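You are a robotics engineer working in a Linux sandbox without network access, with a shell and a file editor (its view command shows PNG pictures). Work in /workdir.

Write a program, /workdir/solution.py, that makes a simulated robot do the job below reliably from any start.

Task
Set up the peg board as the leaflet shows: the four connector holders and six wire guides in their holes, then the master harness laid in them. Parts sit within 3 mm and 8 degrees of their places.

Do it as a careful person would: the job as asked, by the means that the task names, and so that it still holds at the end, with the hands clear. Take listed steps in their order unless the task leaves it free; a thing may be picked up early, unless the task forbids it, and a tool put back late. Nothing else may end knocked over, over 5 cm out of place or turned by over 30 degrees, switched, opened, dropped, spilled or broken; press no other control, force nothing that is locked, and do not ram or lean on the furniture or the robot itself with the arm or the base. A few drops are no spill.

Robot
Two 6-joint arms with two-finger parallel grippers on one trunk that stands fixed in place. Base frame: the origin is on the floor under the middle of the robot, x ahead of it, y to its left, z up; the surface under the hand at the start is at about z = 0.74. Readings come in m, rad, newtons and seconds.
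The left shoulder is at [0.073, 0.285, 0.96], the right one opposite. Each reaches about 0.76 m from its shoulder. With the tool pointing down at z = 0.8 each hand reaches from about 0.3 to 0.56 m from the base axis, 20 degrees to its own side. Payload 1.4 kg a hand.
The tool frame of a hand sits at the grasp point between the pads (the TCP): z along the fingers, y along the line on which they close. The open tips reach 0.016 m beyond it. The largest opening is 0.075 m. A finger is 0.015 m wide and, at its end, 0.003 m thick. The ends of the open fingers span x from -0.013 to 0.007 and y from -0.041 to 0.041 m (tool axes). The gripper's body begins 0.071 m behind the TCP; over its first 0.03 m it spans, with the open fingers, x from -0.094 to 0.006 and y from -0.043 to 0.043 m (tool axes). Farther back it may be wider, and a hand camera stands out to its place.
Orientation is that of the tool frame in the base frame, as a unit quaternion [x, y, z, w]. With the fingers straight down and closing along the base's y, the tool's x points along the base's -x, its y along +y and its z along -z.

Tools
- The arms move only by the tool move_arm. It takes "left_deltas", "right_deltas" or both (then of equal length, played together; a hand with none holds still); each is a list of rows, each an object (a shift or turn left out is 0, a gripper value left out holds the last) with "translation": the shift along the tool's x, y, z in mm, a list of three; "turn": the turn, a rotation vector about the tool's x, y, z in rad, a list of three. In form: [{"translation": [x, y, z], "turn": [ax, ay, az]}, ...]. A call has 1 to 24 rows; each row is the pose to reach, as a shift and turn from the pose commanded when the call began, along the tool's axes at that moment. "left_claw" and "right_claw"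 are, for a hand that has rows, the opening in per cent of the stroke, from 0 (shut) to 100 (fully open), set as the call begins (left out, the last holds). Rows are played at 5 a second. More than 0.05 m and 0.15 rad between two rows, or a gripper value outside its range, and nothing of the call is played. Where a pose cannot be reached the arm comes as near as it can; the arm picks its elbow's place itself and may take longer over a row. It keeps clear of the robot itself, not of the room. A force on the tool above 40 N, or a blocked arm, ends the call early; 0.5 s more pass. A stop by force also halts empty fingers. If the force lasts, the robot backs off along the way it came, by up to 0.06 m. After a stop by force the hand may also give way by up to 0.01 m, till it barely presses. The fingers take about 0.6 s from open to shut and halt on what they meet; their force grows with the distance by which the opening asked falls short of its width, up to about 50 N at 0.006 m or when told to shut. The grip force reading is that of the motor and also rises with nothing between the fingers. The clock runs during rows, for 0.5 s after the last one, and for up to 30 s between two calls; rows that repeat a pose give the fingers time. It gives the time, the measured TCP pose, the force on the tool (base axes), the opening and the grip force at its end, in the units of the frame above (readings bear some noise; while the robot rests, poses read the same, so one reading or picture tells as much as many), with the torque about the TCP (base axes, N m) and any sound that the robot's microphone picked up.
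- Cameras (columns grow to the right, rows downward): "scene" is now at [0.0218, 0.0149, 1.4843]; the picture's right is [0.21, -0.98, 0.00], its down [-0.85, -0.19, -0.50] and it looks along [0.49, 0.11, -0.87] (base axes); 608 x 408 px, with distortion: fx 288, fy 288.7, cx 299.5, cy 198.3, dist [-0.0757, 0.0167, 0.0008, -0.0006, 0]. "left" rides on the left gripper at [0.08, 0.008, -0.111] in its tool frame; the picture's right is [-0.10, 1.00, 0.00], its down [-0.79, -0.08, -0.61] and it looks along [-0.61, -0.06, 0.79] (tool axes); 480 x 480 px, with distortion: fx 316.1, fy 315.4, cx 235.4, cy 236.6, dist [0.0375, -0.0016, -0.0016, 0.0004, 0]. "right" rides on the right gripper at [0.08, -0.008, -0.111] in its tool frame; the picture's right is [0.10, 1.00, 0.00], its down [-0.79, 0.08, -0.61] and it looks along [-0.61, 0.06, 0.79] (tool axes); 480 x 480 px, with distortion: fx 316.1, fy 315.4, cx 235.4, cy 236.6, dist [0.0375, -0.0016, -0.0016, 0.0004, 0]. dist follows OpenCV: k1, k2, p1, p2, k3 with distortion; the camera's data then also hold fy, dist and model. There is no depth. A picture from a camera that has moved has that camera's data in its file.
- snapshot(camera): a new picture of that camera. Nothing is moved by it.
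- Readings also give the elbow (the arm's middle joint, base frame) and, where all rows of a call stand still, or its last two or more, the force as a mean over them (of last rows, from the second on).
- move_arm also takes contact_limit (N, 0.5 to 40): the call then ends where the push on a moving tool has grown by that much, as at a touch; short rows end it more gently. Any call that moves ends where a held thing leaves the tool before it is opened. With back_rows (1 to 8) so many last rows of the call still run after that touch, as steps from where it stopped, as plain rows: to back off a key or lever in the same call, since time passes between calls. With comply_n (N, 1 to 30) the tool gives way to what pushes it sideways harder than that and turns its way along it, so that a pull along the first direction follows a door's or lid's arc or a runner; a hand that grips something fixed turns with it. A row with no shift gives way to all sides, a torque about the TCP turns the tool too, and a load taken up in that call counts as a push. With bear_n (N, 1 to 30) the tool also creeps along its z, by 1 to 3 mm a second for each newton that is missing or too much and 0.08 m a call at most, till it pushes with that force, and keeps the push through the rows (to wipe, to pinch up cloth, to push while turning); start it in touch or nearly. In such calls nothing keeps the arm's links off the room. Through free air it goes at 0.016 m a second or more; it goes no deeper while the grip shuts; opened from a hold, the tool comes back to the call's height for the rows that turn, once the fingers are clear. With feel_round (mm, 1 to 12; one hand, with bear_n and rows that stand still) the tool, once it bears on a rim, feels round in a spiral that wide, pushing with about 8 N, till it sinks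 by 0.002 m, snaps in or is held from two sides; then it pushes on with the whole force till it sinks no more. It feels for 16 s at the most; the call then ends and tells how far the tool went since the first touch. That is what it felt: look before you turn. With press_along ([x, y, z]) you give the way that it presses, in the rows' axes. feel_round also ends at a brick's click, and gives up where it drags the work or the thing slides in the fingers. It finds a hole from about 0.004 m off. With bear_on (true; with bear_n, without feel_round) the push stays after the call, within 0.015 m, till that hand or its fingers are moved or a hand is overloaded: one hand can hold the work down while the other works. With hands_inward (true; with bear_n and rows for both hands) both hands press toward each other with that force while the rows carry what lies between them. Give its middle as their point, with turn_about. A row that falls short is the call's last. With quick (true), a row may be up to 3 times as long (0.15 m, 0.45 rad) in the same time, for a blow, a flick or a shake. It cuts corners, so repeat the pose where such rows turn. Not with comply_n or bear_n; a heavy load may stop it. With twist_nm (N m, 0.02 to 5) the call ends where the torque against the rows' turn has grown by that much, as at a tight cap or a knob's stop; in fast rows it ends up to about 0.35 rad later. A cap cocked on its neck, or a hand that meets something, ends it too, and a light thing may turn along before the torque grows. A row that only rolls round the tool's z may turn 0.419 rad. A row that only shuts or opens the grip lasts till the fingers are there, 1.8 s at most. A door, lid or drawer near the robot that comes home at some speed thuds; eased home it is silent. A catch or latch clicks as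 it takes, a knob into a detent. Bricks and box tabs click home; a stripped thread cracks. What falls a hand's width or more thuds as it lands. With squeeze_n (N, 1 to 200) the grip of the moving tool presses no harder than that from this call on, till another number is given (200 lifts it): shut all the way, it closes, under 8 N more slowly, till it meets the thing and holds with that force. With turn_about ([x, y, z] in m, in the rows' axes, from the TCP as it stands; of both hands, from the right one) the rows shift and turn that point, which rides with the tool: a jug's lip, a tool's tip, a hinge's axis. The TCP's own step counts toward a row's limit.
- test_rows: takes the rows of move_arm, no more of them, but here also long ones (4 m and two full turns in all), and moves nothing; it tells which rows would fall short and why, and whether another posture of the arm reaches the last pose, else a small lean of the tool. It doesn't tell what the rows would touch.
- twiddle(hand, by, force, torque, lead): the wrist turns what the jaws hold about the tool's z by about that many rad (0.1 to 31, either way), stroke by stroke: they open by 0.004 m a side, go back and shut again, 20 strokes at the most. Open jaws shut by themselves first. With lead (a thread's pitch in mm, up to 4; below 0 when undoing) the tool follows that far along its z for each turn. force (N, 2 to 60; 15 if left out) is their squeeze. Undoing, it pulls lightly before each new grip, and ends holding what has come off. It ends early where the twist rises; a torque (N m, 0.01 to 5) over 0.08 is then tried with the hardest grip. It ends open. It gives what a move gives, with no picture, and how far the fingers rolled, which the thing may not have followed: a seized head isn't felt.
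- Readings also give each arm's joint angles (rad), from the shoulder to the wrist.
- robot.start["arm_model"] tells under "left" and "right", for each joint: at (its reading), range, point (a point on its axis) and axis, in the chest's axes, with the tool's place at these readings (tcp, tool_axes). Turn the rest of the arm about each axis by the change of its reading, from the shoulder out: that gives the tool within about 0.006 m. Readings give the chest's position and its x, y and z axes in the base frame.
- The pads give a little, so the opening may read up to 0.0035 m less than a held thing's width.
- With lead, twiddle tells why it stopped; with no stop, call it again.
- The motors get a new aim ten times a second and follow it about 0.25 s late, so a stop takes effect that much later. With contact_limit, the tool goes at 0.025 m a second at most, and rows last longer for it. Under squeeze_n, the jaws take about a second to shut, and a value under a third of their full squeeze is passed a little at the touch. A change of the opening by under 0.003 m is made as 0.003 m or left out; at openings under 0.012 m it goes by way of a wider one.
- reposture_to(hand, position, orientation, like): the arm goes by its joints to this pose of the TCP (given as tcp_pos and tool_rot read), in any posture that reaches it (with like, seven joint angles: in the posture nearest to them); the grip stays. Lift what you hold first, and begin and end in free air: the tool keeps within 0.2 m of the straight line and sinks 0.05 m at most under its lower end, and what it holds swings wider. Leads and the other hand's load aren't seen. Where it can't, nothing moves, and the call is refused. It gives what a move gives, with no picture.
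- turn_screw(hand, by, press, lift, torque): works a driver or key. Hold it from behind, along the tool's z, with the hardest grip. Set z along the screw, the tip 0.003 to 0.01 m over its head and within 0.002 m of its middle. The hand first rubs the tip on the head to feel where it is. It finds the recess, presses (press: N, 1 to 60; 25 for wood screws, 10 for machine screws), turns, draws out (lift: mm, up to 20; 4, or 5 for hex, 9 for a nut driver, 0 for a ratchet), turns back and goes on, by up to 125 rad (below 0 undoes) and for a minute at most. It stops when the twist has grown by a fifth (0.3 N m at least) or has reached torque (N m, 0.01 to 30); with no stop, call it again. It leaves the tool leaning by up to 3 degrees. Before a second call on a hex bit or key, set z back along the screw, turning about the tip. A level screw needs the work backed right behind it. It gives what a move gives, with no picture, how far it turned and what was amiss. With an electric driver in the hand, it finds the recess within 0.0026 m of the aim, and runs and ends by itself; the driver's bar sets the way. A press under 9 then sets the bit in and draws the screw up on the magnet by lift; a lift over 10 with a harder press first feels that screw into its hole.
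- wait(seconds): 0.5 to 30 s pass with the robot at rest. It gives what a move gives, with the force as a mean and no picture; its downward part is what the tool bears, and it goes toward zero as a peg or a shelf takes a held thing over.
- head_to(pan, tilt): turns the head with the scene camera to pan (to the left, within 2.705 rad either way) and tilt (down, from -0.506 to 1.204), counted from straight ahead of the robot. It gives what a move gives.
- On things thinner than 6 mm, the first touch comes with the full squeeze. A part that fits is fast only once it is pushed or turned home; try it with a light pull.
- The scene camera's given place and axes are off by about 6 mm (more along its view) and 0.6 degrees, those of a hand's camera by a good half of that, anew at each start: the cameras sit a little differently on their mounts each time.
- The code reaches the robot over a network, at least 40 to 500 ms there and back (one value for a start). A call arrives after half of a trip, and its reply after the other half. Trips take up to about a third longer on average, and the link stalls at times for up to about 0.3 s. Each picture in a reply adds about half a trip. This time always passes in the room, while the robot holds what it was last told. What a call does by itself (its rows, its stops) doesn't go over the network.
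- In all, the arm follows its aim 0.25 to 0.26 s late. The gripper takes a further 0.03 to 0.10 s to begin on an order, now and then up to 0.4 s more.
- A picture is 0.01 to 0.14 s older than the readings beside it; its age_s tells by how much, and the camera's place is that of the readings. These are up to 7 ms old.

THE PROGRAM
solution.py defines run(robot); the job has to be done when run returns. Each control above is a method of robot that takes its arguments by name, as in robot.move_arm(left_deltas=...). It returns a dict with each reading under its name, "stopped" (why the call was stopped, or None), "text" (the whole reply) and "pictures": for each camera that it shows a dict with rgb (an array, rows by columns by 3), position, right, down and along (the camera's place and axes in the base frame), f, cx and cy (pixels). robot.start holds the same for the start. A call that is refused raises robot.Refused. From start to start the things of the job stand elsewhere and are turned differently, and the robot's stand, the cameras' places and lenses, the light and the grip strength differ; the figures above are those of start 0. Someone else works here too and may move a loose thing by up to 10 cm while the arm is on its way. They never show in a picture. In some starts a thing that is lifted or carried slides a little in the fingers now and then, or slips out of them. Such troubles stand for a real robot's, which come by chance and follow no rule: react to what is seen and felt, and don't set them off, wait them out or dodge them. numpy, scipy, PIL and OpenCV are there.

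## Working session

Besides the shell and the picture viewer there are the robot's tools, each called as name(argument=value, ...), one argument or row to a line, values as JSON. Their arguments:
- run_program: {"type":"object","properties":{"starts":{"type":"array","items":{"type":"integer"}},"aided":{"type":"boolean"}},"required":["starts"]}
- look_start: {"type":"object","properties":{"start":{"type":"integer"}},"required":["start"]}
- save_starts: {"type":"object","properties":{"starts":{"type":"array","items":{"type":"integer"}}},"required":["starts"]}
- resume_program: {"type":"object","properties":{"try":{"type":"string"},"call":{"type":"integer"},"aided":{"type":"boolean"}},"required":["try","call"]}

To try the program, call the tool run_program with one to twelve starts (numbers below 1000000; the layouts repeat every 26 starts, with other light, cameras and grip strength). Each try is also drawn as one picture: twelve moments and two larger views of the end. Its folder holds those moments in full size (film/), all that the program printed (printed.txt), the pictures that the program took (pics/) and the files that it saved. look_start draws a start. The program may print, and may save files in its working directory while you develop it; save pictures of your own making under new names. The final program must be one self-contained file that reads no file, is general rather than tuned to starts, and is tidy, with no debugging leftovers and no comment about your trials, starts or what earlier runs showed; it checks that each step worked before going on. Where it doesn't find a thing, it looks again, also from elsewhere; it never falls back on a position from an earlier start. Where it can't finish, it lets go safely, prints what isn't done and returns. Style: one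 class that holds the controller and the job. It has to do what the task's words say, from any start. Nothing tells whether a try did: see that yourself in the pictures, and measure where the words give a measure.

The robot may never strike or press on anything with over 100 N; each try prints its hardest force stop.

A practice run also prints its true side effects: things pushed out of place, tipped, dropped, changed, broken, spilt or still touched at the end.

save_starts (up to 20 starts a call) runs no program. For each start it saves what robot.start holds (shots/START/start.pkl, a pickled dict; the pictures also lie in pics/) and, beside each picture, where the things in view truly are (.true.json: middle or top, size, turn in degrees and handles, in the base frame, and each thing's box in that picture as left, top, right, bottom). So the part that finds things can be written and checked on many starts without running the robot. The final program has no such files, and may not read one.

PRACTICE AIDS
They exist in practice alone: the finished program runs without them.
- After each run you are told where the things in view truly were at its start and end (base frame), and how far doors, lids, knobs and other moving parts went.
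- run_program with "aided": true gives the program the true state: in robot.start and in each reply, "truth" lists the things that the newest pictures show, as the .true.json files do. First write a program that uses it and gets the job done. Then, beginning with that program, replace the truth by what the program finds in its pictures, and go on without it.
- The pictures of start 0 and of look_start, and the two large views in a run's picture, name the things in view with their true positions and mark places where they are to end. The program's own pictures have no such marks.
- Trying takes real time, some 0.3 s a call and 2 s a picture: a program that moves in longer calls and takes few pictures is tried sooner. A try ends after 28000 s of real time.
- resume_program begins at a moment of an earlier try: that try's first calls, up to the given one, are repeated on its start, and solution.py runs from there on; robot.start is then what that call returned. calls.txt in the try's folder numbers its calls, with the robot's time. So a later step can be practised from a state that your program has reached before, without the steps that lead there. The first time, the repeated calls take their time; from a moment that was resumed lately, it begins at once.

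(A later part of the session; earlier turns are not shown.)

```bash
cd /workdir/dev; cat src/10_shapes* src/20_vision*
```

```text
def box(*axes):
    """All combinations of these coordinates: the corners of a box, or a grid."""
    return np.stack(np.meshgrid(*axes, indexing="ij"), -1).reshape(-1, len(axes)).astype(float)


def bevelled(x, y, z, bevel=0.0011):
    outer = np.array([x, y, z], float)
    inner = outer + [bevel, -bevel]
    return np.vstack([box(*np.where(np.arange(3)[:, None] == i, outer, inner)) for i in range(3)])


def wall(span, outside, thickness, top, chamfer):
    """A wall along x on a part's body, with its inner top edge chamfered."""
    profile = [(0, BODY), (thickness, BODY), (thickness, top - chamfer), (0.001, top), (0, top)]
    return np.array([[x, outside - inward, z] for x in span for inward, z in profile])


def cable(start, end):
    """A straight, level run of the harness."""
    across = np.cross(EZ, unit(np.subtract(end, start).tolist() + [0.0]))
    ring = [CABLE_RADIUS * (np.cos(a) * across + np.sin(a) * EZ) for a in np.arange(12) * np.pi / 6]
    return np.array([np.r_[point, CABLE_HEIGHT] + offset for point in (start, end) for offset in ring])


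def face_planes(corners):
    equations = ConvexHull(corners).equations
    return equations[np.unique(equations.round(5), axis=0, return_index=True)[1]]


def block(corners, pose=np.eye(4)):
    """The box round these corners, as its pose and half its size."""
    low, high = corners.min(0), corners.max(0)
    return pose @ frame((low + high) / 2), (high - low) / 2


def block_planes(pose, half):
    return np.c_[np.vstack([np.eye(3), -np.eye(3)]), -np.tile(half, 2)] @ invert(pose)


def solid(pieces, spacing=0.0015):
    """A shape made of convex pieces: their corners and face planes, and points along their edges."""
    edges = []
    for corners in pieces:
        hull = ConvexHull(corners)
        for i, j in ((i, j) for i, row in enumerate(hull.neighbors) for j in row if j > i):
            first, second = hull.equations[[i, j], :3]
            if first @ second < 0.9999:
                a, b = corners[np.intersect1d(hull.simplices[i], hull.simplices[j])]
                count = int(np.linalg.norm(b - a) / spacing)
                edges += [[a + (b - a) * (k + 0.5) / count, unit(b - a), first, second] for k in range(count)]
    corners = np.vstack(pieces)
    return {"pieces": pieces, "planes": [face_planes(piece) for piece in pieces], "edges": np.array(edges),
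            "corners": corners, "middle": (corners.min(0) + corners.max(0)) / 2}


def inside(shape, points):
    return np.any([(points @ planes[:, :3].T + planes[:, 3]).max(-1) < 0 for planes in shape["planes"]], 0)


def crosses(pieces, starts, ends):
    """Which of these line segments pass through any of these convex pieces, given by their planes."""
    hit = np.zeros(len(starts), bool)
    for planes in pieces:
        height, slope = planes[:, :3] @ starts.T + planes[:, 3:] + 5e-5, planes[:, :3] @ (ends - starts).T
        reach = -height / np.where(np.abs(slope) < 1e-9, 1e-9, slope)
        enter, leave = np.where(slope <= -1e-9, reach, 0.0).max(0), np.where(slope > -1e-9, reach, 1.0).min(0)
        hit |= np.minimum(leave, 1.0) > np.maximum(enter, 0.0)
    return hit


def visible_edges(shape, eye, outline):
    """Edge points that are seen from eye, in the shape's frame, and the way across each edge; or its outline alone."""
    points, tangents, first, second = np.moveaxis(shape["edges"], 1, 0)
    sight = unit(eye - points)
    facing = (first * sight).sum(1) > 0, (second * sight).sum(1) > 0
    keep = facing[0] ^ facing[1] if outline else facing[0] | facing[1]
    points, sight, across = points[keep], sight[keep], unit(np.cross(tangents, sight))[keep]
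    across *= np.sign((across * (first + second)[keep]).sum(1) + 1e-9)[:, None]
    keep = ~crosses(shape["planes"], points + (0.0005 * across - 0.1 * sight if outline else 0.001 * sight), eye)
    return points[keep], across[keep]


def clearance(centres, radii, blocks, limit=0.02):
    """The least gap between each set of spheres and any of the blocks, up to a limit."""
    flat, radii = centres.reshape(-1, 3), np.broadcast_to(radii, centres.shape[:-1]).ravel()
    gaps = np.full(len(flat), limit)
    low, high = np.ascontiguousarray(flat.T - radii - limit), np.ascontiguousarray(flat.T + radii + limit)
    lowest, highest = low.min(1, initial=9.0), high.max(1, initial=-9.0)
    for pose, half in blocks:
        middle, reach = pose[:3, 3], np.abs(pose[:3, :3]) @ half
        if (lowest < middle + reach).all() and (highest > middle - reach).all():
            near = np.flatnonzero(((low < (middle + reach)[:, None]) & (high > (middle - reach)[:, None])).all(0))
            beyond = np.abs((flat[near] - middle) @ pose[:3, :3]) - half
            distance = np.linalg.norm(np.maximum(beyond, 0), axis=1) + np.minimum(beyond.max(1), 0)
            gaps[near] = np.minimum(gaps[near], distance - radii[near])
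    return gaps.reshape(centres.shape[:-1]).min(-1, initial=limit)


# The parts: the origin is where the peg meets the body, the peg points along -z, the wire runs along x.
BODY = PEG_LENGTH = 0.014
PEG_TIP = np.array([[0.0, 0.0, -PEG_LENGTH]])
PEG = np.vstack([box((-0.005, 0.005), (-0.005, 0.005), (0.001, -0.0115)), box((-0.003, 0.003), (-0.003, 0.003), (-PEG_LENGTH,))])
PRONG = wall((-0.005, 0.005), 0.014, 0.005, 0.042, 0.006)
SIDE_WALL = wall((-0.016, 0.016), 0.017, 0.004, 0.028, 0.0055)
BACK_WALL = wall((-0.017, 0.017), 0.02, 0.004, 0.028, 0.0055) @ about(2, np.pi / 2).T
GUIDE = solid([PEG, bevelled((-0.008, 0.008), (-0.014, 0.014), (0, BODY)), PRONG, PRONG * [1, -1, 1]])
HOLDER = solid([PEG, bevelled((-0.02, 0.016), (-0.017, 0.017), (0, BODY)), SIDE_WALL, SIDE_WALL * [1, -1, 1], BACK_WALL])

# The harness: the origin is under the middle of its trunk, x runs from the blue to the red connector.
CABLE_RADIUS, CABLE_HEIGHT = 0.0055, 0.007
CABLES = solid([cable((-0.13, 0.0), (0.13, 0.0)), cable((-0.05, 0.0), (-0.05, 0.08)),
                cable((0.05, 0.0), (0.05, -0.085)), cable((0.065, -0.1), (0.13, -0.1))], 0.003)
CONNECTORS = {colour: solid([bevelled((x - dx, x + dx), (y - dy, y + dy), (0, 0.014))])
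              for colour, x, y, dx, dy in (("blue", -0.15, 0.0, 0.013, 0.01), ("red", 0.15, 0.0, 0.013, 0.01),
                                           ("yellow", -0.05, 0.1, 0.01, 0.013), ("green", 0.15, -0.1, 0.013, 0.01))}
HARNESS = solid(CABLES["pieces"] + [shape["corners"] for shape in CONNECTORS.values()], 0.01)
SHAPES = {"guide": GUIDE, "holder": HOLDER, "harness": HARNESS}

# What the leaflet shows: each part's colour, its hole, and the way its wire leaves, in quarter turns.
LAYOUT = [("blue", "A3", 3), ("red", "G3", 1), ("yellow", "C5", 2), ("green", "G1", 1), ("orange", "B3", 1),
          ("orange", "D3", 1), ("orange", "F3", 1), ("orange", "F1", 1), ("orange", "C4", 0), ("orange", "E2", 0)]
COLOURS = ("blue", "red", "yellow", "green", "orange")
HARNESS_SEAT = frame([0.0, 0.0, BODY], about(2, -np.pi / 2))

# The bench, in the frame of the board that is bolted to it: top, board, bolts, lip, walls, bin and spools.
BENCH = BENCH_Z - BOARD_Z
FURNITURE = [box((-0.19, 0.5), (-0.64, 0.64), (-0.06, BENCH)), box((-0.13, 0.13), (-0.18, 0.18), (-0.06, 0.0)),
             *(box((x - 0.006, x + 0.006), (y - 0.006, y + 0.006), (0.0, 0.005)) for x in (-0.122, 0.122) for y in (-0.172, 0.172)),
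             box((-0.19, -0.18), (-0.64, 0.64), (-0.06, BENCH + 0.005)), box((0.485, 0.55), (-0.7, 0.7), (-0.06, 0.14)),
             box((-0.195, 0.5), (-0.68, -0.623), (-0.06, 0.14)), box((-0.195, 0.5), (0.623, 0.68), (-0.06, 0.14)),
             box((0.3, 0.48), (-0.61, -0.45), (-0.06, 0.065)), box((0.37, 0.49), (0.37, 0.62), (-0.06, 0.06))]
LAYER = box((-0.19, 0.5), (-0.64, 0.64), (-0.06, 0.043))
STAND = box((-0.148, 0.148), (-0.075, 0.075), (BENCH, -0.001))
STAND_HOLES = box((-0.12, -0.06, 0.0, 0.06, 0.12), (-0.04, 0.04), (-0.001,))
LEAFLET = box((-0.006, 0.08), (-0.218, 0.218), (-0.01, 0.31))
LEAFLET_LEAN = frame([0.0, 0.0, BENCH], about(1, np.radians(22)))

# The robot's own body, in its base frame: the platform, the head's pole and the two shoulders.
TRUNK = [block(box((-0.2, 0.162), (-0.44, 0.44), (0.78, 0.875))), block(box((-0.07, 0.075), (-0.075, 0.075), (0.8, 1.5))),
         *(block(box((0.0, 0.13), (y - 0.06, y + 0.06), (0.8, 1.08))) for y in (-0.3, 0.3))]

# A finger, from its tip to its root: height along the tool's z, x of its back, thickness.
FINGER = np.array([[0.0155, -0.008, 0.003], [0.003, -0.017, 0.0063], [-0.009, -0.026, 0.0093], [-0.026, -0.04, 0.0145],
                   [-0.038, -0.055, 0.02], [-0.046, -0.072, 0.023], [-0.051, -0.094, 0.023], [-0.066, -0.094, 0.025]])
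FINGER_FRONT = 0.007
FINGER_PLANES = [face_planes(np.array([[x, y, z] for z, back, thick in rows for x in (back, FINGER_FRONT) for y in (0, thick)]))
                 for rows in (FINGER[:4], FINGER[3:])]
PALM = box((-0.1, 0.012), (-0.07, 0.07), (-0.1, -0.06))


def finger_spheres():
    """Small spheres on the surface of a finger whose pad lies in y = 0; their radii are a safety margin."""
    rows = []
    for z in (0.0155, 0.011, 0.006, 0.001, -0.005, -0.012, -0.02, -0.029, -0.038, -0.046, -0.051, -0.064):
        back, thick = (np.interp(-z, -FINGER[:, 0], FINGER[:, i]) for i in (1, 2))
        line = np.linspace(back, FINGER_FRONT, int((FINGER_FRONT - back) / (0.005 + 0.12 * (0.016 - z))) + 2)
        rows += [[x, y, z, 0.0005 + 0.03 * (0.016 - z)] for y, xs in ((thick, line), (0.0, line if z > -0.015 else line[[0, -1]])) for x in xs]
    return np.array(rows)


FINGER_SPHERES = finger_spheres()
HAND_SPHERES = np.array([[x, y, -0.08, 0.014] for x in (-0.087, -0.058, -0.03, -0.001) for y in (-0.035, 0.0, 0.035)]
                        + [[-0.044, 0.0, z, 0.037] for z in (-0.11, -0.14, -0.17)]
                        + [[x, 0.0, -0.125, 0.018] for x in (0.0, 0.03, 0.06)] + [[0.087, y, -0.119, 0.021] for y in (-0.008, 0.008)])


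def gripper_spheres(opening):
    """Centres, in the tool's frame, and radii of spheres that stand for the gripper at each of these openings."""
    opening = np.asarray(opening, float)
    finger = FINGER_SPHERES[:, :3] + opening[..., None, None] * EY / 2
    palm = np.broadcast_to(HAND_SPHERES[:, :3], opening.shape + (len(HAND_SPHERES), 3))
    return np.concatenate([finger, finger * [1, -1, 1], palm], -2), np.r_[np.tile(FINGER_SPHERES[:, 3], 2), HAND_SPHERES[:, 3]]


def arm_spheres(hand, q):
    """Centres and radii of spheres that stand for the forearm and the wrist."""
    _, points, axes = arm_chain(hand, q)
    elbow, knuckle, centre = points[..., 2, :], points[..., 3, :], points[..., 4, :]
    motor = centre - 0.055 * SIDE[hand] * axes[..., 4, :]
    return np.stack([centre, motor] + [knuckle + share * (elbow - knuckle) for share in (0.0, 0.25, 0.5, 0.75)], -2), 0.052


def trunk_gap(hand, q):
    """The gap between the hand and the robot's own body at these postures."""
    centres, radii = gripper_spheres(FULL_OPENING)
    wrist, radius = arm_spheres(hand, q)
    keep = (centres[:, 2] < -0.03) | (np.arange(len(centres)) % 5 == 0)
    return np.minimum(clearance(carry(arm_chain(hand, q)[0], centres[keep]), radii[keep], TRUNK), clearance(wrist[..., :2, :], radius, TRUNK))


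def blocks_of(kind, pose):
    return [block(piece, pose) for piece in SHAPES[kind]["pieces"]]


COLOUR_BLEED = 0.12
BLEACHED_HUES = {"red": (-25, 12), "orange": (8, 72), "yellow": (35, 85), "green": (95, 155), "blue": (185, 250)}


def colour_maps(rgb, white):
    """For each colour, how well each pixel matches it: from 0 over 128, which is undecided, to 255.

    Glare bleaches a colour and turns orange yellow, and deep shade hides it; such pixels count as possible matches.
    """
    level, smooth = float(white.mean()), cv2.GaussianBlur(rgb.astype(np.float32), (0, 0), 0.6)
    image = smooth * (level / white).astype(np.float32)
    hue, _, value = cv2.split(cv2.cvtColor(image, cv2.COLOR_RGB2HSV))
    hue, chroma = (hue + 60) % 360 - 60, value - image.min(2)
    purity, glare, shade = chroma / (value + 8), (smooth.max(2) - 236) / 8, (16 - value) / 6
    amber = np.clip(64 - 40 * purity, 33, 47)
    bench = np.interp(value / level, (0.6, 1.1), (0.46, 0.19)) + 0.006 * np.clip(hue - 140, -15, 10)
    vivid = np.maximum(np.minimum((purity - 0.6) / 0.05, (chroma - 0.12 * level) / 8), (chroma - 0.44 * level) / 10)
    margins = {"red": [(hue + 20) / 4, (9 - hue) / 2, (purity - 0.44) / 0.08],
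               "orange": [(hue - 9) / 2, (amber - hue) / 3, vivid],
               "yellow": [(hue - amber) / 3, (80 - hue) / 5, (purity - 0.28) / 0.06, (chroma - 0.11 * level) / 8],
               "green": [(hue - 100) / 5, (146 - hue) / 3, (purity - bench) / 0.05],
               "blue": [(hue - 200) / 5, (250 - hue) / 5, (purity - 0.38) / 0.08],
               "wood": [(hue - 10) / 4, (45 - hue) / 4, (purity - 0.18) / 0.05, -vivid],
               "paper": [(0.16 - purity) / 0.05, (value - 0.55 * level) / 20],
               "black": [(0.4 * level - value) / 15, (0.12 * level - chroma) / 5]}
    maps = {name: np.min(rows, 0) for name, rows in margins.items()}
    for name, (low, high) in BLEACHED_HUES.items():
        bleached = np.minimum(np.min([glare, (hue - low) / 4, (high - hue) / 4, (purity - 0.18) / 0.04], 0), 0.4)
        maps[name] = np.max([maps[name], bleached, np.minimum(shade, 0.0)], 0)
    return {name: (128 + 127 * np.clip(margin, -1, 1)).astype(np.uint8) for name, margin in maps.items()}


def match(view, colour, pixels):
    """How well a view matches a colour at these pixels, from -1 to 1; 0 outside the picture."""
    image = view["maps"][colour]
    at = np.round(pixels).astype(int)
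    inside = ((at >= 0) & (at < image.shape[::-1])).all(-1)
    return np.where(inside, image[at[..., 1] * inside, at[..., 0] * inside] / 127 - 128 / 127, 0.0)


def paint(canvas, view, pieces, value=1):
    """Fills the outlines of convex pieces, given by their corners in the world frame."""
    for corners in pieces:
        local = carry(invert(view["pose"]), corners)
        if local[:, 2].min() > 0.02:
            hull = cv2.convexHull(np.round(16 * np.clip(project(view, local), -2000, 2000)).astype(np.int32))
            cv2.fillConvexPoly(canvas, hull, value, cv2.LINE_8, 4)
    return canvas


def pieces_of(shape, pose):
    return [carry(pose, piece) for piece in shape["pieces"]]


def planes_of(shape, pose):
    return [planes @ invert(pose) for planes in shape["planes"]]


def gripper_planes(tool, width):
    """The fingers and the palm as convex pieces that can hide things from the hand's camera."""
    fingers = [planes @ invert(tool @ frame([0, side * width / 2, 0])) if side > 0 else
               planes * [1, -1, 1, 1] @ invert(tool @ frame([0, side * width / 2, 0])) for planes in FINGER_PLANES for side in (1, -1)]
    return fingers + [block_planes(*block(PALM, tool))]


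def in_sight(view, points, screens, border=4):
    """Which points lie inside the picture and are hidden neither by the screens nor by the gripper."""
    local = carry(invert(view["pose"]), points)
    pixels, size = project(view, local), np.array(view["rgb"].shape[1::-1])
    inside = (local[:, 2] > 0.03) & ((pixels > border) & (pixels < size - 1 - border)).all(1)
    if "tool" in view:
        screens = screens + gripper_planes(view["tool"], view["width"])
    return inside & ~crosses(screens, points, view["pose"][:3, 3])


def filling(shape, spacing=0.0022):
    """Points that fill a shape's outer layer, about its middle."""
    corners = shape["corners"]
    grid = box(*(np.arange(low + spacing / 2, high, spacing) for low, high in zip(corners.min(0), corners.max(0))))
    depth = np.min([(grid @ planes[:, :3].T + planes[:, 3]).max(1) for planes in shape["planes"]], 0)
    return (grid[(depth < 0) & (depth > -1.5 * spacing)] - shape["middle"]).astype(np.float32)


YAWS = about(2, np.arange(24) * np.pi / 12)
ATTITUDES = {kind: np.vstack([YAWS @ about(1, np.radians(tilt)) @ about(2, spin * np.pi / 4)
                              for tilt in (0, 23, 46, 68, 90, 115, 140, 180) for spin in range(spins if tilt % 180 else 1)])
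             for kind, spins in (("guide", 4), ("holder", 8))}
FREE_SPREAD = np.r_[[0.4] * 3, [0.01] * 3]
FILLINGS = {kind: filling(SHAPES[kind]) for kind in ATTITUDES}


def match_silhouettes(kind, colour, attitudes, centre, reach, views, screens):
    """For each attitude, the place near centre where its silhouettes cover most of the colour, and that score."""
    cell, size = 0.0025, 28
    steps = np.arange(-reach, reach + 1) * cell
    places = centre + box(steps, steps, steps)
    places = places[(places[:, 2] > BENCH_Z + 0.005) & (places[:, 2] < BOARD_Z + 0.035)]
    reach = int(1.5 * reach) + 1
    scores = np.zeros((len(places), len(attitudes)), np.float32)
    for view in views:
        sight = centre - view["pose"][:3, 3]
        distance, right = np.linalg.norm(sight), unit(np.cross(view["pose"][:3, 1], sight))
        axes = np.array([right, np.cross(unit(sight), right), unit(sight)])
        span = (np.arange(size + 2 * reach) - size / 2 - reach + 0.5) * cell
        patch = centre + box(span, span, (0.0,)) @ axes
        pixels = pixels_of(view, patch)
        evidence = match(view, colour, pixels)
        other = np.max([match(view, name, pixels) for name in COLOURS if name != colour], 0)
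        evidence = np.where(in_sight(view, patch, screens), np.where(other > 0, np.maximum(evidence, -0.3), evidence), 0.0)
        evidence = np.where(match(view, "known " + colour, pixels) > 0, np.minimum(evidence, 0.0), evidence)
        windows = np.lib.stride_tricks.sliding_window_view(evidence.astype(np.float32).reshape(len(span), -1), (size, size))
        local = (axes @ attitudes).astype(np.float32) @ FILLINGS[kind].T
        cells = np.clip(local[:, :2] * (distance / cell / (distance + local[:, 2:])) + size / 2, 0, size - 1).astype(np.int32)
        templates = np.zeros((len(attitudes), size * size), np.float32)
        np.put_along_axis(templates, cells[:, 0] * size + cells[:, 1], 1.0, 1)
        local = (places - centre) @ axes.T
        shift = np.clip(np.round(local[:, :2] * distance / cell / (distance + local[:, 2:])).astype(int) + reach, 0, 2 * reach)
        scores += (windows.reshape(-1, size * size) @ templates.T)[shift[:, 0] * (2 * reach + 1) + shift[:, 1]]
    lowest = (attitudes[:, 2] @ (SHAPES[kind]["corners"] - SHAPES[kind]["middle"]).T).min(1)
    scores[places[:, 2:] + lowest < BENCH_Z - 0.005] = -1e6
    return frame(places[scores.argmax(0)], attitudes) @ frame(-SHAPES[kind]["middle"]), scores.max(0)


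def edge_points(shape, pose, view, screens, outline=True):
    """Points on the shape's edges that the view can see, their pixels, and the way across each edge in the picture."""
    points, across = visible_edges(shape, carry(invert(pose), view["pose"][None, :3, 3])[0], outline)
    points, across = carry(pose, points), across @ pose[:3, :3].T
    towards = unit(view["pose"][:3, 3] - points)
    keep = in_sight(view, points + 0.002 * towards + 0.001 * across, screens) & in_sight(view, points + 0.004 * towards - 0.001 * across, screens)
    pixels = pixels_of(view, points[keep])
    return points[keep], pixels, unit(pixels_of(view, points[keep] + 1e-4 * across[keep]) - pixels)


def find_edges(view, colour, pixels, normals, reach):
    """How far along the normals the colour's border lies from these pixels, and how clear it is."""
    steps = np.arange(-reach - 3, reach + 3.01, 0.5)
    lines = pixels[:, None] + steps[:, None] * normals[:, None]
    total = np.cumsum(sample(view["maps"][colour], lines), 1, dtype=float) / (12 * 127)
    total = np.c_[np.zeros(len(total)), total]
    drop = total[:, 6:-7] - total[:, :-13] - total[:, 13:] + total[:, 7:-6]
    best = (drop - 0.15 * np.abs(steps[6:-6]) / reach).argmax(1)
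    rgb = sample(view["rgb"], lines).astype(float)
    rgb -= (0.5 if colour == "black" else 0.85) * rgb.mean(2, keepdims=True)
    change = np.linalg.norm(rgb[:, 2:] - rgb[:, :-2], axis=2)
    peak = (change * (np.abs(steps[1:-1] - steps[6:-6][best, None]) <= 1.5)).argmax(1)
    around = np.clip(peak, 2, change.shape[1] - 3)[:, None] + np.arange(-2, 3)
    change = np.take_along_axis(change, around, 1)
    weight = np.maximum(change - 0.5 * change[:, 2:3], 0) + 1e-6
    clear = (drop[np.arange(len(best)), best] > 0.3) * np.clip(change[:, 2] / 12, 0, 1)
    return (weight * steps[1:-1][around]).sum(1) / weight.sum(1) - COLOUR_BLEED, clear


def fit_outline(items, start, views, screens, axes, spread, reaches):
    """Fits the outlines of coloured shapes that move as one; spread is the doubt in start, in the given axes.

    Each view may be slightly turned, and may show the shapes slightly swollen. Gives the pose, the share of
    the outline that lies on a border of its colour, and the views as turned to fit.
    """
    step, flaws, share = np.zeros(6), np.zeros((len(views), 3)), 0.0
    pose, turned = start, list(views)
    for reach in reaches:
        normal, pull, rows, good, count = np.diag(spread ** -2.0), -step / spread ** 2, [], 0.0, 0
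        for view, flaw in zip(turned, flaws):
            doubt = np.r_[[(0.0012 if view["fixed"] else 0.005) if len(views) > 1 else 1e-6] * 2, 0.25]
            local, right = np.diag(np.r_[np.ones(6), doubt ** -2]), np.r_[np.zeros(6), -flaw / doubt ** 2]
            for shape, colour in items:
                points, pixels, normals = edge_points(shape, pose, view, screens)
                apart = match(view, "known " + colour, pixels + 3 * normals) < 0
                points, pixels, normals = points[apart], pixels[apart], normals[apart]
                if len(points):
                    miss, clear = find_edges(view, colour, pixels + flaw[2] * normals, normals, reach)
                    moved = pixels_of(view, carry(axes @ nudge(1e-5 * np.eye(6)) @ invert(axes), points))
                    slope = np.vstack([((moved - pixels) * normals).sum(2) / 1e-5, view["f"] * normals[:, 1],
                                       -view["f"] * normals[:, 0], np.ones(len(points))])
                    weighted = slope * clear / (1 + (miss / (0.3 * reach)) ** 2) / 2
                    local, right = local + weighted @ slope.T, right + weighted @ miss
                    good, count = good + ((clear > 0.3) * np.exp(-(miss / 1.3) ** 2)).sum(), count + len(points)
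            rows.append(np.linalg.solve(local[6:, 6:], np.c_[local[6:, :6], right[6:]]))
            normal += local[:6, :6] - local[:6, 6:] @ rows[-1][:, :6]
            pull += right[:6] - local[:6, 6:] @ rows[-1][:, 6]
        change = np.linalg.solve(normal, pull)
        step, flaws = step + change, flaws + [row[:, 6] - row[:, :6] @ change for row in rows]
        pose, share = axes @ nudge(step) @ invert(axes) @ start, (good + 6) / (count + 10)
        turned = [dict(view, pose=view["pose"] @ frame(rotation=turn(flaw * [1, 1, 0]))) for view, flaw in zip(views, flaws)]
    return pose, share, turned


def crease_contrast(shape, pose, views, screens):
    """The mean change of shade across the shape's visible edges, as far as the pictures have it just there."""
    contrasts = [np.zeros(1)]
    for view in views:
        _, pixels, normals = edge_points(shape, pose, view, screens, outline=False)
        if len(pixels):
            shade = np.log(sample(view["rgb"], pixels[:, None] + np.array([-1.3, 1.3])[:, None] * normals[:, None]).sum(2) + 30.0)
            contrasts.append(np.minimum(np.abs(shade[:, 1] - shade[:, 0]) / 0.12, 1.0))
    return np.concatenate(contrasts).mean()


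def coverage(shape, colour, pose, views, screens):
    """The mean match with the colour over the shape's inside, as far as the views can see it, or 0."""
    points, matches = carry(pose, np.vstack([piece.mean(0) + 0.7 * (piece - piece.mean(0)) for piece in shape["pieces"]])), []
    for view in views:
        pixels = pixels_of(view, points[in_sight(view, points, screens)])
        matches += match(view, colour, pixels).tolist()
    return np.sum(matches) / max(len(matches), 8)
```

```bash
cd /workdir/dev; cat src/30_class* src/31_arm* src/32_board*
```

```text
class PegBoardJob:
    """The controller of both arms and the job that they do.

    A step that does not work raises RuntimeError; the job then looks again and plans anew.
    """

    def __init__(self, robot):
        self.robot = robot
        self.state = robot.start
        self.command = {hand: None for hand in HANDS}
        self.opening = {hand: FULL_OPENING for hand in HANDS}
        self.drive = {hand: np.zeros(6) for hand in HANDS}
        self.bias = {hand: LEAD_BIAS for hand in HANDS}
        self.errors = {hand: CALIBRATION_MEAN.copy() for hand in HANDS}
        self.fixes = {hand: [] for hand in HANDS}
        self.mount = {hand: camera_mount(hand) for hand in HANDS}
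        self.fingertips = {}
        self.calibrated = set()
        self.least_room, self.skew_count = EFFORTS[0]
        self.whites = {camera: [] for camera in (*HANDS, "scene")}
        self.random = np.random.default_rng(0)
        self.board = self.stand = self.leaflet = self.held = None
        self.stale, self.inspected = True, False
        kinds = [("guide" if colour == "orange" else "holder", colour) for colour, _, _ in LAYOUT] + [("harness", "master")]
        self.things = [{"kind": kind, "colour": colour, "pose": None, "seat": None, "rough": False, "moves": 0, "failed": []}
                       for kind, colour in kinds]
        self.parts, self.harness = self.things[:-1], self.things[-1]

    # ---------------------------------------------------------------- the arms

    def call(self, control, **arguments):
        reply = getattr(self.robot, control)(**arguments)
        if "clock" in reply:
            self.state = reply
        return reply

    def joints(self, hand):
        """The joint readings, refined by the finer reading of the TCP."""
        q = np.delete(np.array(self.state[hand + "_joint angles"], float), 2)
        jacobian = arm_jacobian(hand, q)[:3]
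        miss = np.array(self.state[hand + "_tcp_pos"]) - arm_chain(hand, q)[0][:3, 3]
        return q + jacobian.T @ np.linalg.solve(jacobian @ jacobian.T + 0.01 * np.eye(3), miss)

    def width(self, hand):
        return float(self.state[hand + "_width"])

    def tool_at(self, hand, q, drive=0.0):
        return calibrated_tool(hand, q, drive, self.errors[hand])

    def tool(self, hand):
        """The true pose of the tool in the world frame."""
        return self.tool_at(hand, self.joints(hand), self.drive[hand])

    def joints_for(self, hand, tool, drive=0.0, rounds=3):
        """The joint readings at which the tool truly has these poses."""
        q = arm_joints(hand, tool)
        for _ in range(rounds):
            near = np.clip(q, JOINT_LOW + [0, 0, 0.25, 0, 0, 0], JOINT_HIGH)
            q = arm_joints(hand, tool @ invert(self.tool_at(hand, near, drive)) @ arm_chain(hand, near)[0])
        return q

    def take_command(self, hand):
        """Makes the commanded pose known by ordering the pose that the arm has; needs free air."""
        q = np.clip(self.joints(hand), JOINT_LOW + 0.01, JOINT_HIGH - 0.01)
        self.command[hand] = tool = arm_chain(hand, q)[0]
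        try:
            self.call("reposture_to", hand=hand, position=tool[:3, 3].tolist(), like=np.insert(q, 2, 0.0).tolist(),
                      orientation=Rotation.from_matrix(tool[:3, :3]).as_quat().tolist())
        except self.robot.Refused:
            pass

    def play(self, hand, aims, **options):
        """Commands these joint angles, one a row; tells whether the arm was stopped or fell short."""
        poses = list(arm_chain(hand, np.clip(aims, JOINT_LOW + 0.002, JOINT_HIGH - 0.002))[0])
        path, last = [], self.command[hand]
        for pose in poses:
            step = step_between(last, pose)
            count = int(max(np.linalg.norm(step[:3]) / 0.14, np.linalg.norm(step[3:]) / 0.047)) + 1
            path += [last @ nudge(step * (i + 1) / count) for i in range(count)]
            last = pose
        options[hand + "_claw"] = float(np.clip(100 * self.opening[hand] / FULL_OPENING, 0, 100))
        while path:
            count = min(len(path), 20)
            steps = step_between(self.command[hand], np.array(path[:count]))
            rows = [{"translation": (1000 * s[3:]).tolist(), "turn": s[:3].tolist()} for s in steps]
            before = self.joints(hand)
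            reply = self.call("move_arm", **{hand + "_deltas": rows}, **options)
            self.command[hand], path = path[count - 1], path[count:]
            self.drive[hand] = np.clip(self.drive[hand] + (self.joints(hand) - before) / 0.003, -1, 1)
            if reply["stopped"] or "out of reach" in reply["text"]:
                self.command[hand] = arm_chain(hand, self.joints(hand))[0]
                return True
        return False

    def follow(self, hand, postures, rest=1, learn=False, **options):
        """Moves through postures with the command leading each joint by what its friction takes."""
        at = self.joints(hand)
        aim, way, aims = arm_joints(hand, self.command[hand]), np.zeros(6), []
        for posture in np.array(postures, float).reshape(-1, 6):
            moving = np.abs(posture - at) > JOINT_STEP
            way, at = np.where(moving, np.sign(posture - at), way), np.where(moving, posture, at)
            friction = FRICTION_LEAD + LOAD_LEAD * np.abs(joint_loads(*arm_chain(hand, posture)))
            aim = np.where(moving, posture + way * friction + self.bias[hand], aim)
            aims.append(aim)
        stopped = self.play(hand, np.array(aims + [aim] * rest), **options)
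        if learn and not stopped:
            change = 0.5 * np.clip(at - self.joints(hand), -0.01, 0.01) * np.abs(way)
            self.bias[hand] = np.clip(self.bias[hand] + change, LEAD_BIAS - 0.015, LEAD_BIAS + 0.015)
        return stopped

    @staticmethod
    def joint_path(hand, corners, pace=1.0):
        """Postures, one a row, along straight lines in joint space; they ease in and out."""
        corners = np.array(corners, float)
        dense = np.vstack([np.linspace(a, b, 20, endpoint=False) for a, b in zip(corners, corners[1:])] + [corners[-1:]])
        poses = arm_chain(hand, dense)[0]
        steps = step_between(poses[:-1], poses[1:])
        cost = np.maximum(np.linalg.norm(steps[:, :3], axis=1) / 0.125, np.linalg.norm(steps[:, 3:], axis=1) / 0.04)
        along = np.r_[0.0, np.cumsum(cost / pace + 1e-9)]
        count = int(along[-1]) + 3
        weights = np.minimum(1.0, np.minimum(0.5 * (np.arange(count) + 1), 0.33 * (count - np.arange(count))))
        marks = np.cumsum(weights) / weights.sum() * along[-1]
        return np.array([np.interp(marks, along, column) for column in dense.T]).T

    def airspace(self, but=None):
        """The obstacles for free travel: what is known, and a layer over the bench as high as any part."""
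        return self.obstacles(but) + [block(LAYER, self.board)]

    def load(self):
        """Points on the held thing, in the tool's frame."""
        return carry(self.held["in hand"], SHAPES[self.held["thing"]["kind"]]["edges"][::4, 0]) if self.held else np.zeros((0, 3))

    def room(self, hand, postures, blocks):
        """The gap between the arm, with what it holds, and these blocks at each posture."""
        postures = np.asarray(postures)
        tools, (centres, radii) = self.tool_at(hand, postures), gripper_spheres(self.width(hand))
        return np.min([clearance(carry(tools, centres), radii, blocks), clearance(carry(tools, self.load()), 0.002, blocks + TRUNK),
                       clearance(*arm_spheres(hand, postures), blocks), trunk_gap(hand, postures)], 0)

    def travel(self, hand, goal, pace=1.0):
        """Goes to a posture through free air; tells whether there was a way."""
        start, blocks = self.joints(hand), self.airspace(self.held and self.held["thing"])
        least = min(0.015, *self.room(hand, [start, goal], blocks)) - 0.003
        routes = [[start, goal]]
        for rise in (0.04, 0.08):
            routes.append([start, *self.joints_for(hand, shifted(self.tool_at(hand, np.array([start, goal])), rise * EZ), rounds=1), goal])
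        for rise in (0.12, 0.25):
            routes.append([start, *(np.array([start, goal]) - [0, rise, 0, 0, 0, 0]), goal])
        for route in (routes[0], routes[1], routes[3]):
            half = len(route) // 2
            routes.append(route[:half] + [np.r_[q[0], PARKED[1:5], q[5]] for q in (start, goal)] + route[half:])
        for route in routes:
            if joint_room(np.array(route[1:])).min() > 0:
                path = self.joint_path(hand, route, pace)
                if self.room(hand, self.joint_path(hand, route, 0.4), blocks).min() >= least:
                    if self.follow(hand, path, rest=2):
                        raise RuntimeError("the %s arm was stopped on its way" % hand)
                    return True
        return False

    def park(self, hand):
        if np.abs(self.joints(hand) - PARKED).max() > 0.1:
            self.opening[hand] = FULL_OPENING
            if not self.travel(hand, PARKED):
                raise RuntimeError("the %s arm has no free way" % hand)

    def glide(self, hand, *goals, pace=0.008, learn=False):
        """Moves the tool along straight lines; gives the step by which it misses the last goal."""
        poses = []
        for start, goal in zip([self.tool(hand), *goals], goals):
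            shift, rotation = goal[:3, 3] - start[:3, 3], step_between(start, goal)[:3]
            count = int(max(np.linalg.norm(shift) / pace, np.linalg.norm(rotation) / 0.05)) + 2
            shares = np.linspace(0, 1, count + 1)[1:, None]
            poses += list(frame(start[:3, 3] + shares * shift, start[:3, :3] @ turn(shares * rotation)))
        postures = self.joints_for(hand, np.array(poses), self.drive[hand])
        if joint_room(postures).min() < -0.03:
            raise RuntimeError("the %s arm cannot reach there" % hand)
        if self.follow(hand, postures, learn=learn):
            raise RuntimeError("the %s arm was stopped" % hand)
        return step_between(goals[-1], self.tool(hand))

    def settle(self, hand, goal, tolerance, lever=0.03, pace=0.008):
        """Glides to a pose in free air and takes up what the joints' friction leaves over."""
        for _ in range(3):
            if np.linalg.norm(self.glide(hand, goal, pace=pace, learn=True) * np.repeat([lever, 1.0], 3)) < tolerance:
                break

    def hover(self, hand, tool, rise):
        """Goes through free air to a place straight above this pose of the tool."""
        if not self.travel(hand, self.joints_for(hand, shifted(tool, rise * EZ))):
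            raise RuntimeError("the %s arm has no free way" % hand)
        self.take_command(hand)

    def withdraw(self, hand, rise=None):
        """Lifts the hand, with what it holds, by this much or else as far as free travel needs."""
        tool = self.tool(hand)
        if rise is None:
            rise = FREE_HEIGHT - carry(tool, np.vstack([gripper_spheres(self.width(hand))[0], self.load()]))[:, 2].min()
        if rise > 0.004:
            goals = np.array([shifted(tool, min(0.04, 0.7 * rise) * (EZ if self.held else way_out(tool))), shifted(tool, rise * EZ)])
            if joint_room(self.joints_for(hand, goals)).min() > -0.02:
                self.glide(hand, *goals, pace=0.01)
            else:
                q = self.joints(hand)
                self.follow(hand, np.linspace(q, q - np.eye(6)[1] * rise / abs(arm_jacobian(hand, q)[2, 1]), 10))

    def set_opening(self, hand, opening):
        self.opening[hand] = opening
        self.play(hand, [arm_joints(hand, self.command[hand])] * 4)

    def relax(self, hand):
        """Takes all push off the tool."""
        self.play(hand, [self.joints(hand) + self.bias[hand]] * 2)

    # ---------------------------------------------------------------- pictures and calibration

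    def look(self, camera):
        """A new picture with the camera's pose in the world frame; the board's holes correct that pose."""
        view = dict(self.call("snapshot", camera=camera)["pictures"][camera])
        left, _, right = np.linalg.svd(np.array([view["right"], view["down"], view["along"]], float).T)
        view.update(camera=camera, pose=frame(view["position"], left @ right), fixed=False)
        view["holes"] = self.dark_spots(view)
        if camera in HANDS:
            q = arm_joints(camera, view["pose"] @ invert(camera_mount(camera)))
            view.update(q=q, drive=self.drive[camera].copy(), width=self.width(camera))
            view["pose"] = self.tool_at(camera, q, view["drive"]) @ self.mount[camera]
        if self.board is not None:
            self.fix_on_board(view)
        if camera in HANDS:
            view["tool"] = view["pose"] @ invert(self.mount[camera])
        if view["fixed"] and view["found"].sum() >= 12:
            between = pixels_of(view, carry(self.board, HOLE_GRID[view["found"]] + [0.018, 0.018, 0.0]))
            self.whites[camera].append(np.median(sample(view["rgb"], between[None])[0], 0))
        view["maps"] = colour_maps(view["rgb"], np.median(self.whites[camera] or [np.full(3, 200.0)], 0))
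        return view

    @staticmethod
    def dark_spots(view):
        """Centres of the small black spots on a light ground."""
        near = view["camera"] in HANDS
        grey = view["rgb"].max(2).astype(np.float32)
        size = 35 if near else 11
        ground = cv2.morphologyEx(cv2.GaussianBlur(grey, (0, 0), 1.0), cv2.MORPH_CLOSE, np.ones((size, size), np.uint8))
        ratio = grey / np.maximum(ground, 1.0)
        dark, soft = (0.24, 0.32) if near else (0.5, 0.7)
        count, labels, boxes, _ = cv2.connectedComponentsWithStats(((ratio < dark) & (ground > 45)).astype(np.uint8))
        spots = []
        for label in range(1, count):
            x, y, w, h, area = boxes[label]
            if not (8 if near else 2) <= area <= 900 or min(x, y, grey.shape[1] - x - w, grey.shape[0] - y - h) < 3:
                continue
            window = np.s_[max(y - 5, 0):y + h + 5, max(x - 5, 0):x + w + 5]
            spot = (labels[window] == label).astype(np.uint8)
            grown = [cv2.dilate(spot, np.ones((n, n), np.uint8)) > 0 for n in (3, 5, 9)]
            if (ratio[window][grown[2] & ~grown[1]] > 0.68).mean() < 0.62:
                continue
            weight = np.clip((soft - ratio[window]) / (soft - 0.12), 0, 1) * grown[0]
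            rows, columns = np.indices(spot.shape)
            spots.append([(weight * columns).sum() / weight.sum() + window[1].start,
                          (weight * rows).sum() / weight.sum() + window[0].start])
        return np.array(spots).reshape(-1, 2)

    @staticmethod
    def fit_camera(view, pose, points, spread, gates):
        """Refines a camera pose on dark spots at known points; gives it with the matches and their information."""
        tree, start, fit = cKDTree(view["holes"]), pose, None
        for gate in gates:
            local = carry(invert(pose), points)
            distance, nearest = tree.query(project(view, local))
            found = (distance < gate) & (local[:, 2] > 0.05)
            if found.sum() < 3:
                return None
            for _ in range(3):
                trials = pose @ nudge(np.vstack([np.zeros(6), 1e-5 * np.eye(6)]))
                pixels = project(view, carry(invert(trials), points[found])).reshape(7, -1)
                miss = view["holes"][nearest[found]].ravel() - pixels[0]
                slope = (pixels[1:] - pixels[0]) / 1e-5
                weighted = slope / (0.2 ** 2 * (1 + (miss / (0.3 * gate)) ** 2))
                information = weighted @ slope.T
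                pull = step_between(pose, start) / spread ** 2
                pose = pose @ nudge(np.linalg.solve(information + np.diag(spread ** -2.0), weighted @ miss + pull))
            fit = {"pose": pose, "found": found, "information": information}
        return fit

    def fix_on_board(self, view):
        """Corrects a view's pose by the board's holes, and lets the arm's calibration learn from it."""
        if len(view["holes"]) < 4:
            return
        camera, points = view["camera"], carry(self.board, HOLE_GRID)
        known = camera in HANDS and len(self.fixes[camera]) >= 4
        if known:
            fit = self.fit_camera(view, view["pose"], points, np.r_[[0.012] * 3, [0.004] * 3], (10, 4, 1.5, 1.0))
        else:
            span = np.radians(np.arange(-8, 8.1, 1.0) if camera in HANDS else np.arange(-2, 2.1, 0.5))
            trials = view["pose"] @ frame(rotation=turn(list(itertools.product(span, span, span[::2]))))
            distance = cKDTree(view["holes"]).query(project(view, carry(invert(trials), points)))[0]
            order = np.argsort(-np.exp(-distance ** 2 / (50 if camera in HANDS else 8)).sum(1))[:60:4]
            spread = np.r_[[0.1] * 3, [0.03] * 3] if camera in HANDS else np.r_[[0.02] * 3, [0.012] * 3]
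            gates = (10, 5, 2.5, 1.2) if camera in HANDS else (5, 2.5, 1.5)
            fits = [f for f in (self.fit_camera(view, trials[i], points, spread, gates) for i in order) if f]
            fits = [f for f in fits if np.linalg.norm(f["pose"][:3, 3] - view["pose"][:3, 3]) < 0.038]
            fit = max(fits, key=lambda f: f["found"].sum(), default=None)
        if fit is None or fit["found"].sum() < (5 if known else 12):
            return
        view.update(pose=fit["pose"], fixed=True, found=fit["found"])
        if camera in HANDS:
            noise = np.linalg.inv(fit["information"] + np.eye(6)) + np.diag(np.r_[[0.0015] * 3, [0.0004] * 3] ** 2)
            self.fixes[camera].append((view["q"], view["drive"], fit["pose"], np.linalg.cholesky(np.linalg.inv(noise)).T))
            self.calibrate(camera)

    def calibrate(self, hand):
        """Fits the arm's errors to all the camera poses that the board has given, and to its fingertips."""
        q, drive, poses, weights = (np.array(column) for column in zip(*self.fixes[hand][:10], *self.fixes[hand][10:][-60:]))
        errors, count = self.errors[hand], len(CALIBRATION_MEAN)
        for _ in range(4 if len(q) < 6 else 1):
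            trials = errors + np.vstack([np.zeros(count), 1e-6 * np.eye(count)])
            mounts = calibrated_mount(hand, trials)
            steps = step_between(poses, calibrated_tool(hand, q, drive, trials[:, None]) @ mounts[:, None])
            miss = (weights @ steps[..., None]).reshape(count + 1, -1)
            trust = np.repeat(1 / (1 + (miss[0].reshape(-1, 6) ** 2).mean(1) / 9), 6) ** (len(q) >= 6)
            if hand in self.fingertips:
                lens, pixels = self.fingertips[hand]
                off = (project(lens, carry(invert(mounts), OPEN_FINGERTIPS)) - pixels).reshape(-1, 4) / 0.4
                miss, trust = np.hstack([miss, off]), np.r_[trust, np.ones(4)]
            slope = (miss[1:] - miss[0]) / 1e-6
            pull = (errors - CALIBRATION_MEAN) / CALIBRATION_SPREAD ** 2
            normal = slope * trust @ slope.T + np.diag(CALIBRATION_SPREAD ** -2.0)
            errors = errors - np.linalg.solve(normal, slope * trust @ miss[0] + pull)
        self.errors[hand], self.mount[hand] = errors, calibrated_mount(hand, errors)

    def find_fingertips(self, hand, views):
        """Finds the open fingers' tips, which stand still in these views while the board behind them moves."""
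        grey = np.percentile([view["rgb"].mean(2) for view in views], 80, axis=0)
        expected, tips = project(views[0], carry(invert(self.mount[hand]), OPEN_FINGERTIPS)), []
        for x, y in np.round(expected).astype(int) - 24:
            window = grey[y:y + 54, x:x + 48]
            light, dark = np.median(window[:10]), np.percentile(window[-16:], 15)
            share = np.clip((light - window) / max(light - dark, 1.0), 0, 1)
            labels = cv2.connectedComponents((share > 0.55).astype(np.uint8))[1]
            finger = labels == np.bincount(labels[-1], minlength=2)[1:].argmax() + 1
            share *= cv2.dilate(finger.astype(np.uint8), np.ones((3, 3), np.uint8))
            widths = share.sum(1)
            top = int(np.argmax(widths > 2.5))
            if top > 0:
                tips.append([x + np.average(np.arange(48), weights=share[top:top + 2].sum(0)),
                             y + top - (widths[top] - 2.5) / (widths[top] - widths[top - 1])])
        if len(tips) == 2 and np.abs(tips - expected).max() < 14 and np.ptp(tips - expected, axis=0).max() < 7:
            self.fingertips[hand] = views[0], np.array(tips)
            self.calibrate(hand)

    @staticmethod
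    def match_lattice(points, lattice, pitch, tolerance):
        """The level pose of a lattice of holes that explains most of these points, and how many."""
        if len(points) < 4:
            return None, 0
        tree, best = cKDTree(points[:, :2]), (None, 0)
        for i, j in sorted(tree.query_pairs(1.08 * pitch)):
            edge = points[j] - points[i]
            if np.linalg.norm(edge) < 0.92 * pitch:
                continue
            for quarter in (0, 1):
                rotation = about(2, (np.arctan2(edge[1], edge[0]) + quarter * np.pi / 2 + np.pi / 2) % np.pi - np.pi / 2)
                poses = frame(points[i] - lattice @ rotation.T, rotation)
                distance = tree.query(carry(poses, lattice)[..., :2])[0]
                score = np.exp(-(distance / (2 * tolerance)) ** 2).sum(1)
                if score.max() > best[1]:
                    best = poses[score.argmax()], score.max()
        pose, found = best[0], np.zeros(1, bool)
        for gate in (3, 2, 1) if pose is not None else ():
            distance, nearest = tree.query(carry(pose, lattice)[:, :2])
            found = distance < gate * tolerance
            if found.sum() < 3:
                return None, 0
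            pose = level_fit(lattice[found], points[nearest[found]])
        return pose, int(found.sum())

    def find_board(self):
        """Finds the board in the scene camera's picture; that fixes the world frame."""
        for pan, tilt in ((-0.15, 1.05), (0.2, 1.15), (-0.5, 0.95)):
            self.call("head_to", pan=pan, tilt=tilt)
            self.call("wait", seconds=0.5)
            view = self.look("scene")
            if len(view["holes"]) >= 20:
                pose, count = self.match_lattice(points_at_height(view, view["holes"], BOARD_Z), HOLE_GRID, PITCH, 0.007)
                if count >= 27:
                    self.board = pose
                    return
        raise RuntimeError("the peg board was not found")

    def use(self, hand):
        """Gets the other arm out of the way, and calibrates this one on the board if that is still to do."""
        self.park(HANDS[hand == HANDS[0]])
        if hand in self.calibrated:
            return
        targets = carry(self.board, box((-0.03,), (-0.1, 0.0, 0.1), (0.0,)))
        azimuth, elevation, distance, roll = box(np.radians(np.arange(-150, 151, 30)), np.radians([32, 50, 68, 82]),
                                                 (0.22, 0.29, 0.36), (-0.45, 0.0, 0.45)).T
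        postures, tools = self.vantages(hand, self.viewpoint(hand, targets[:, None], distance, azimuth, elevation, roll=roll), 0.019)
        counts = np.array([self.would_see(hand, tool, carry(self.board, HOLE_GRID), []).sum() for tool in tools])
        postures, counts = postures[counts >= 16], counts[counts >= 16]
        chosen = list(postures[np.argsort(np.abs(postures - np.median(postures, 0)).sum(1) - 0.1 * counts)[:1]])
        while 0 < len(chosen) < 9:
            chosen.append(postures[np.linalg.norm((postures[:, None] - chosen) * JOINT_WEIGHT, axis=2).min(1).argmax()])
        views = self.tour(hand, chosen[:1]) + self.tour(hand, chosen[1:])
        if sum(view["fixed"] for view in views) < 4:
            raise RuntimeError("the %s hand's camera did not find the board" % hand)
        self.calibrated.add(hand)
        self.find_fingertips(hand, views)

    def viewpoint(self, hand, target, distance, azimuth, elevation, aim=(0.0, -0.3), roll=0.0):
        """Tool poses whose camera sees the target from these directions, at the picture's place aim."""
        azimuth, elevation, roll = np.broadcast_arrays(azimuth, elevation, roll)
        along = np.stack([np.cos(azimuth) * np.cos(elevation), np.sin(azimuth) * np.cos(elevation), -np.sin(elevation)], -1)
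        right = np.stack([-np.sin(azimuth), np.cos(azimuth), 0 * azimuth], -1)
        sight = np.stack([right, np.cross(along, right), along], -1) @ about(2, roll + 0.1 * SIDE[hand])
        rotation = sight @ about(0, np.arctan(aim[1])) @ about(1, -np.arctan(aim[0]))
        return frame(target - np.asarray(distance)[..., None] * along, rotation) @ invert(self.mount[hand])

    def vantages(self, hand, tools, gap=0.008):
        """Those of these tool poses that the arm can take in free air, with their postures."""
        tools = tools.reshape(-1, 4, 4)
        postures = self.joints_for(hand, tools, rounds=1)
        keep = np.flatnonzero(joint_room(postures) > 0.1)
        keep = keep[self.room(hand, postures[keep], self.airspace()) > gap]
        return postures[keep], tools[keep]

    def would_see(self, hand, tool, points, screens):
        """Which points the hand's camera would see from this pose of the tool."""
        view = dict(self.robot.start["pictures"][hand], pose=tool @ self.mount[hand], tool=tool, width=self.width(hand))
        return in_sight(view, points, screens, 15)

    def tour(self, hand, postures):
        """Takes a picture at each of these postures, the nearest first."""
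        postures, views = list(postures), []
        while postures:
            posture = postures.pop(np.abs((np.array(postures) - self.joints(hand)) * JOINT_WEIGHT).max(1).argmin())
            if self.travel(hand, posture):
                views.append(self.look(hand))
        return views
```

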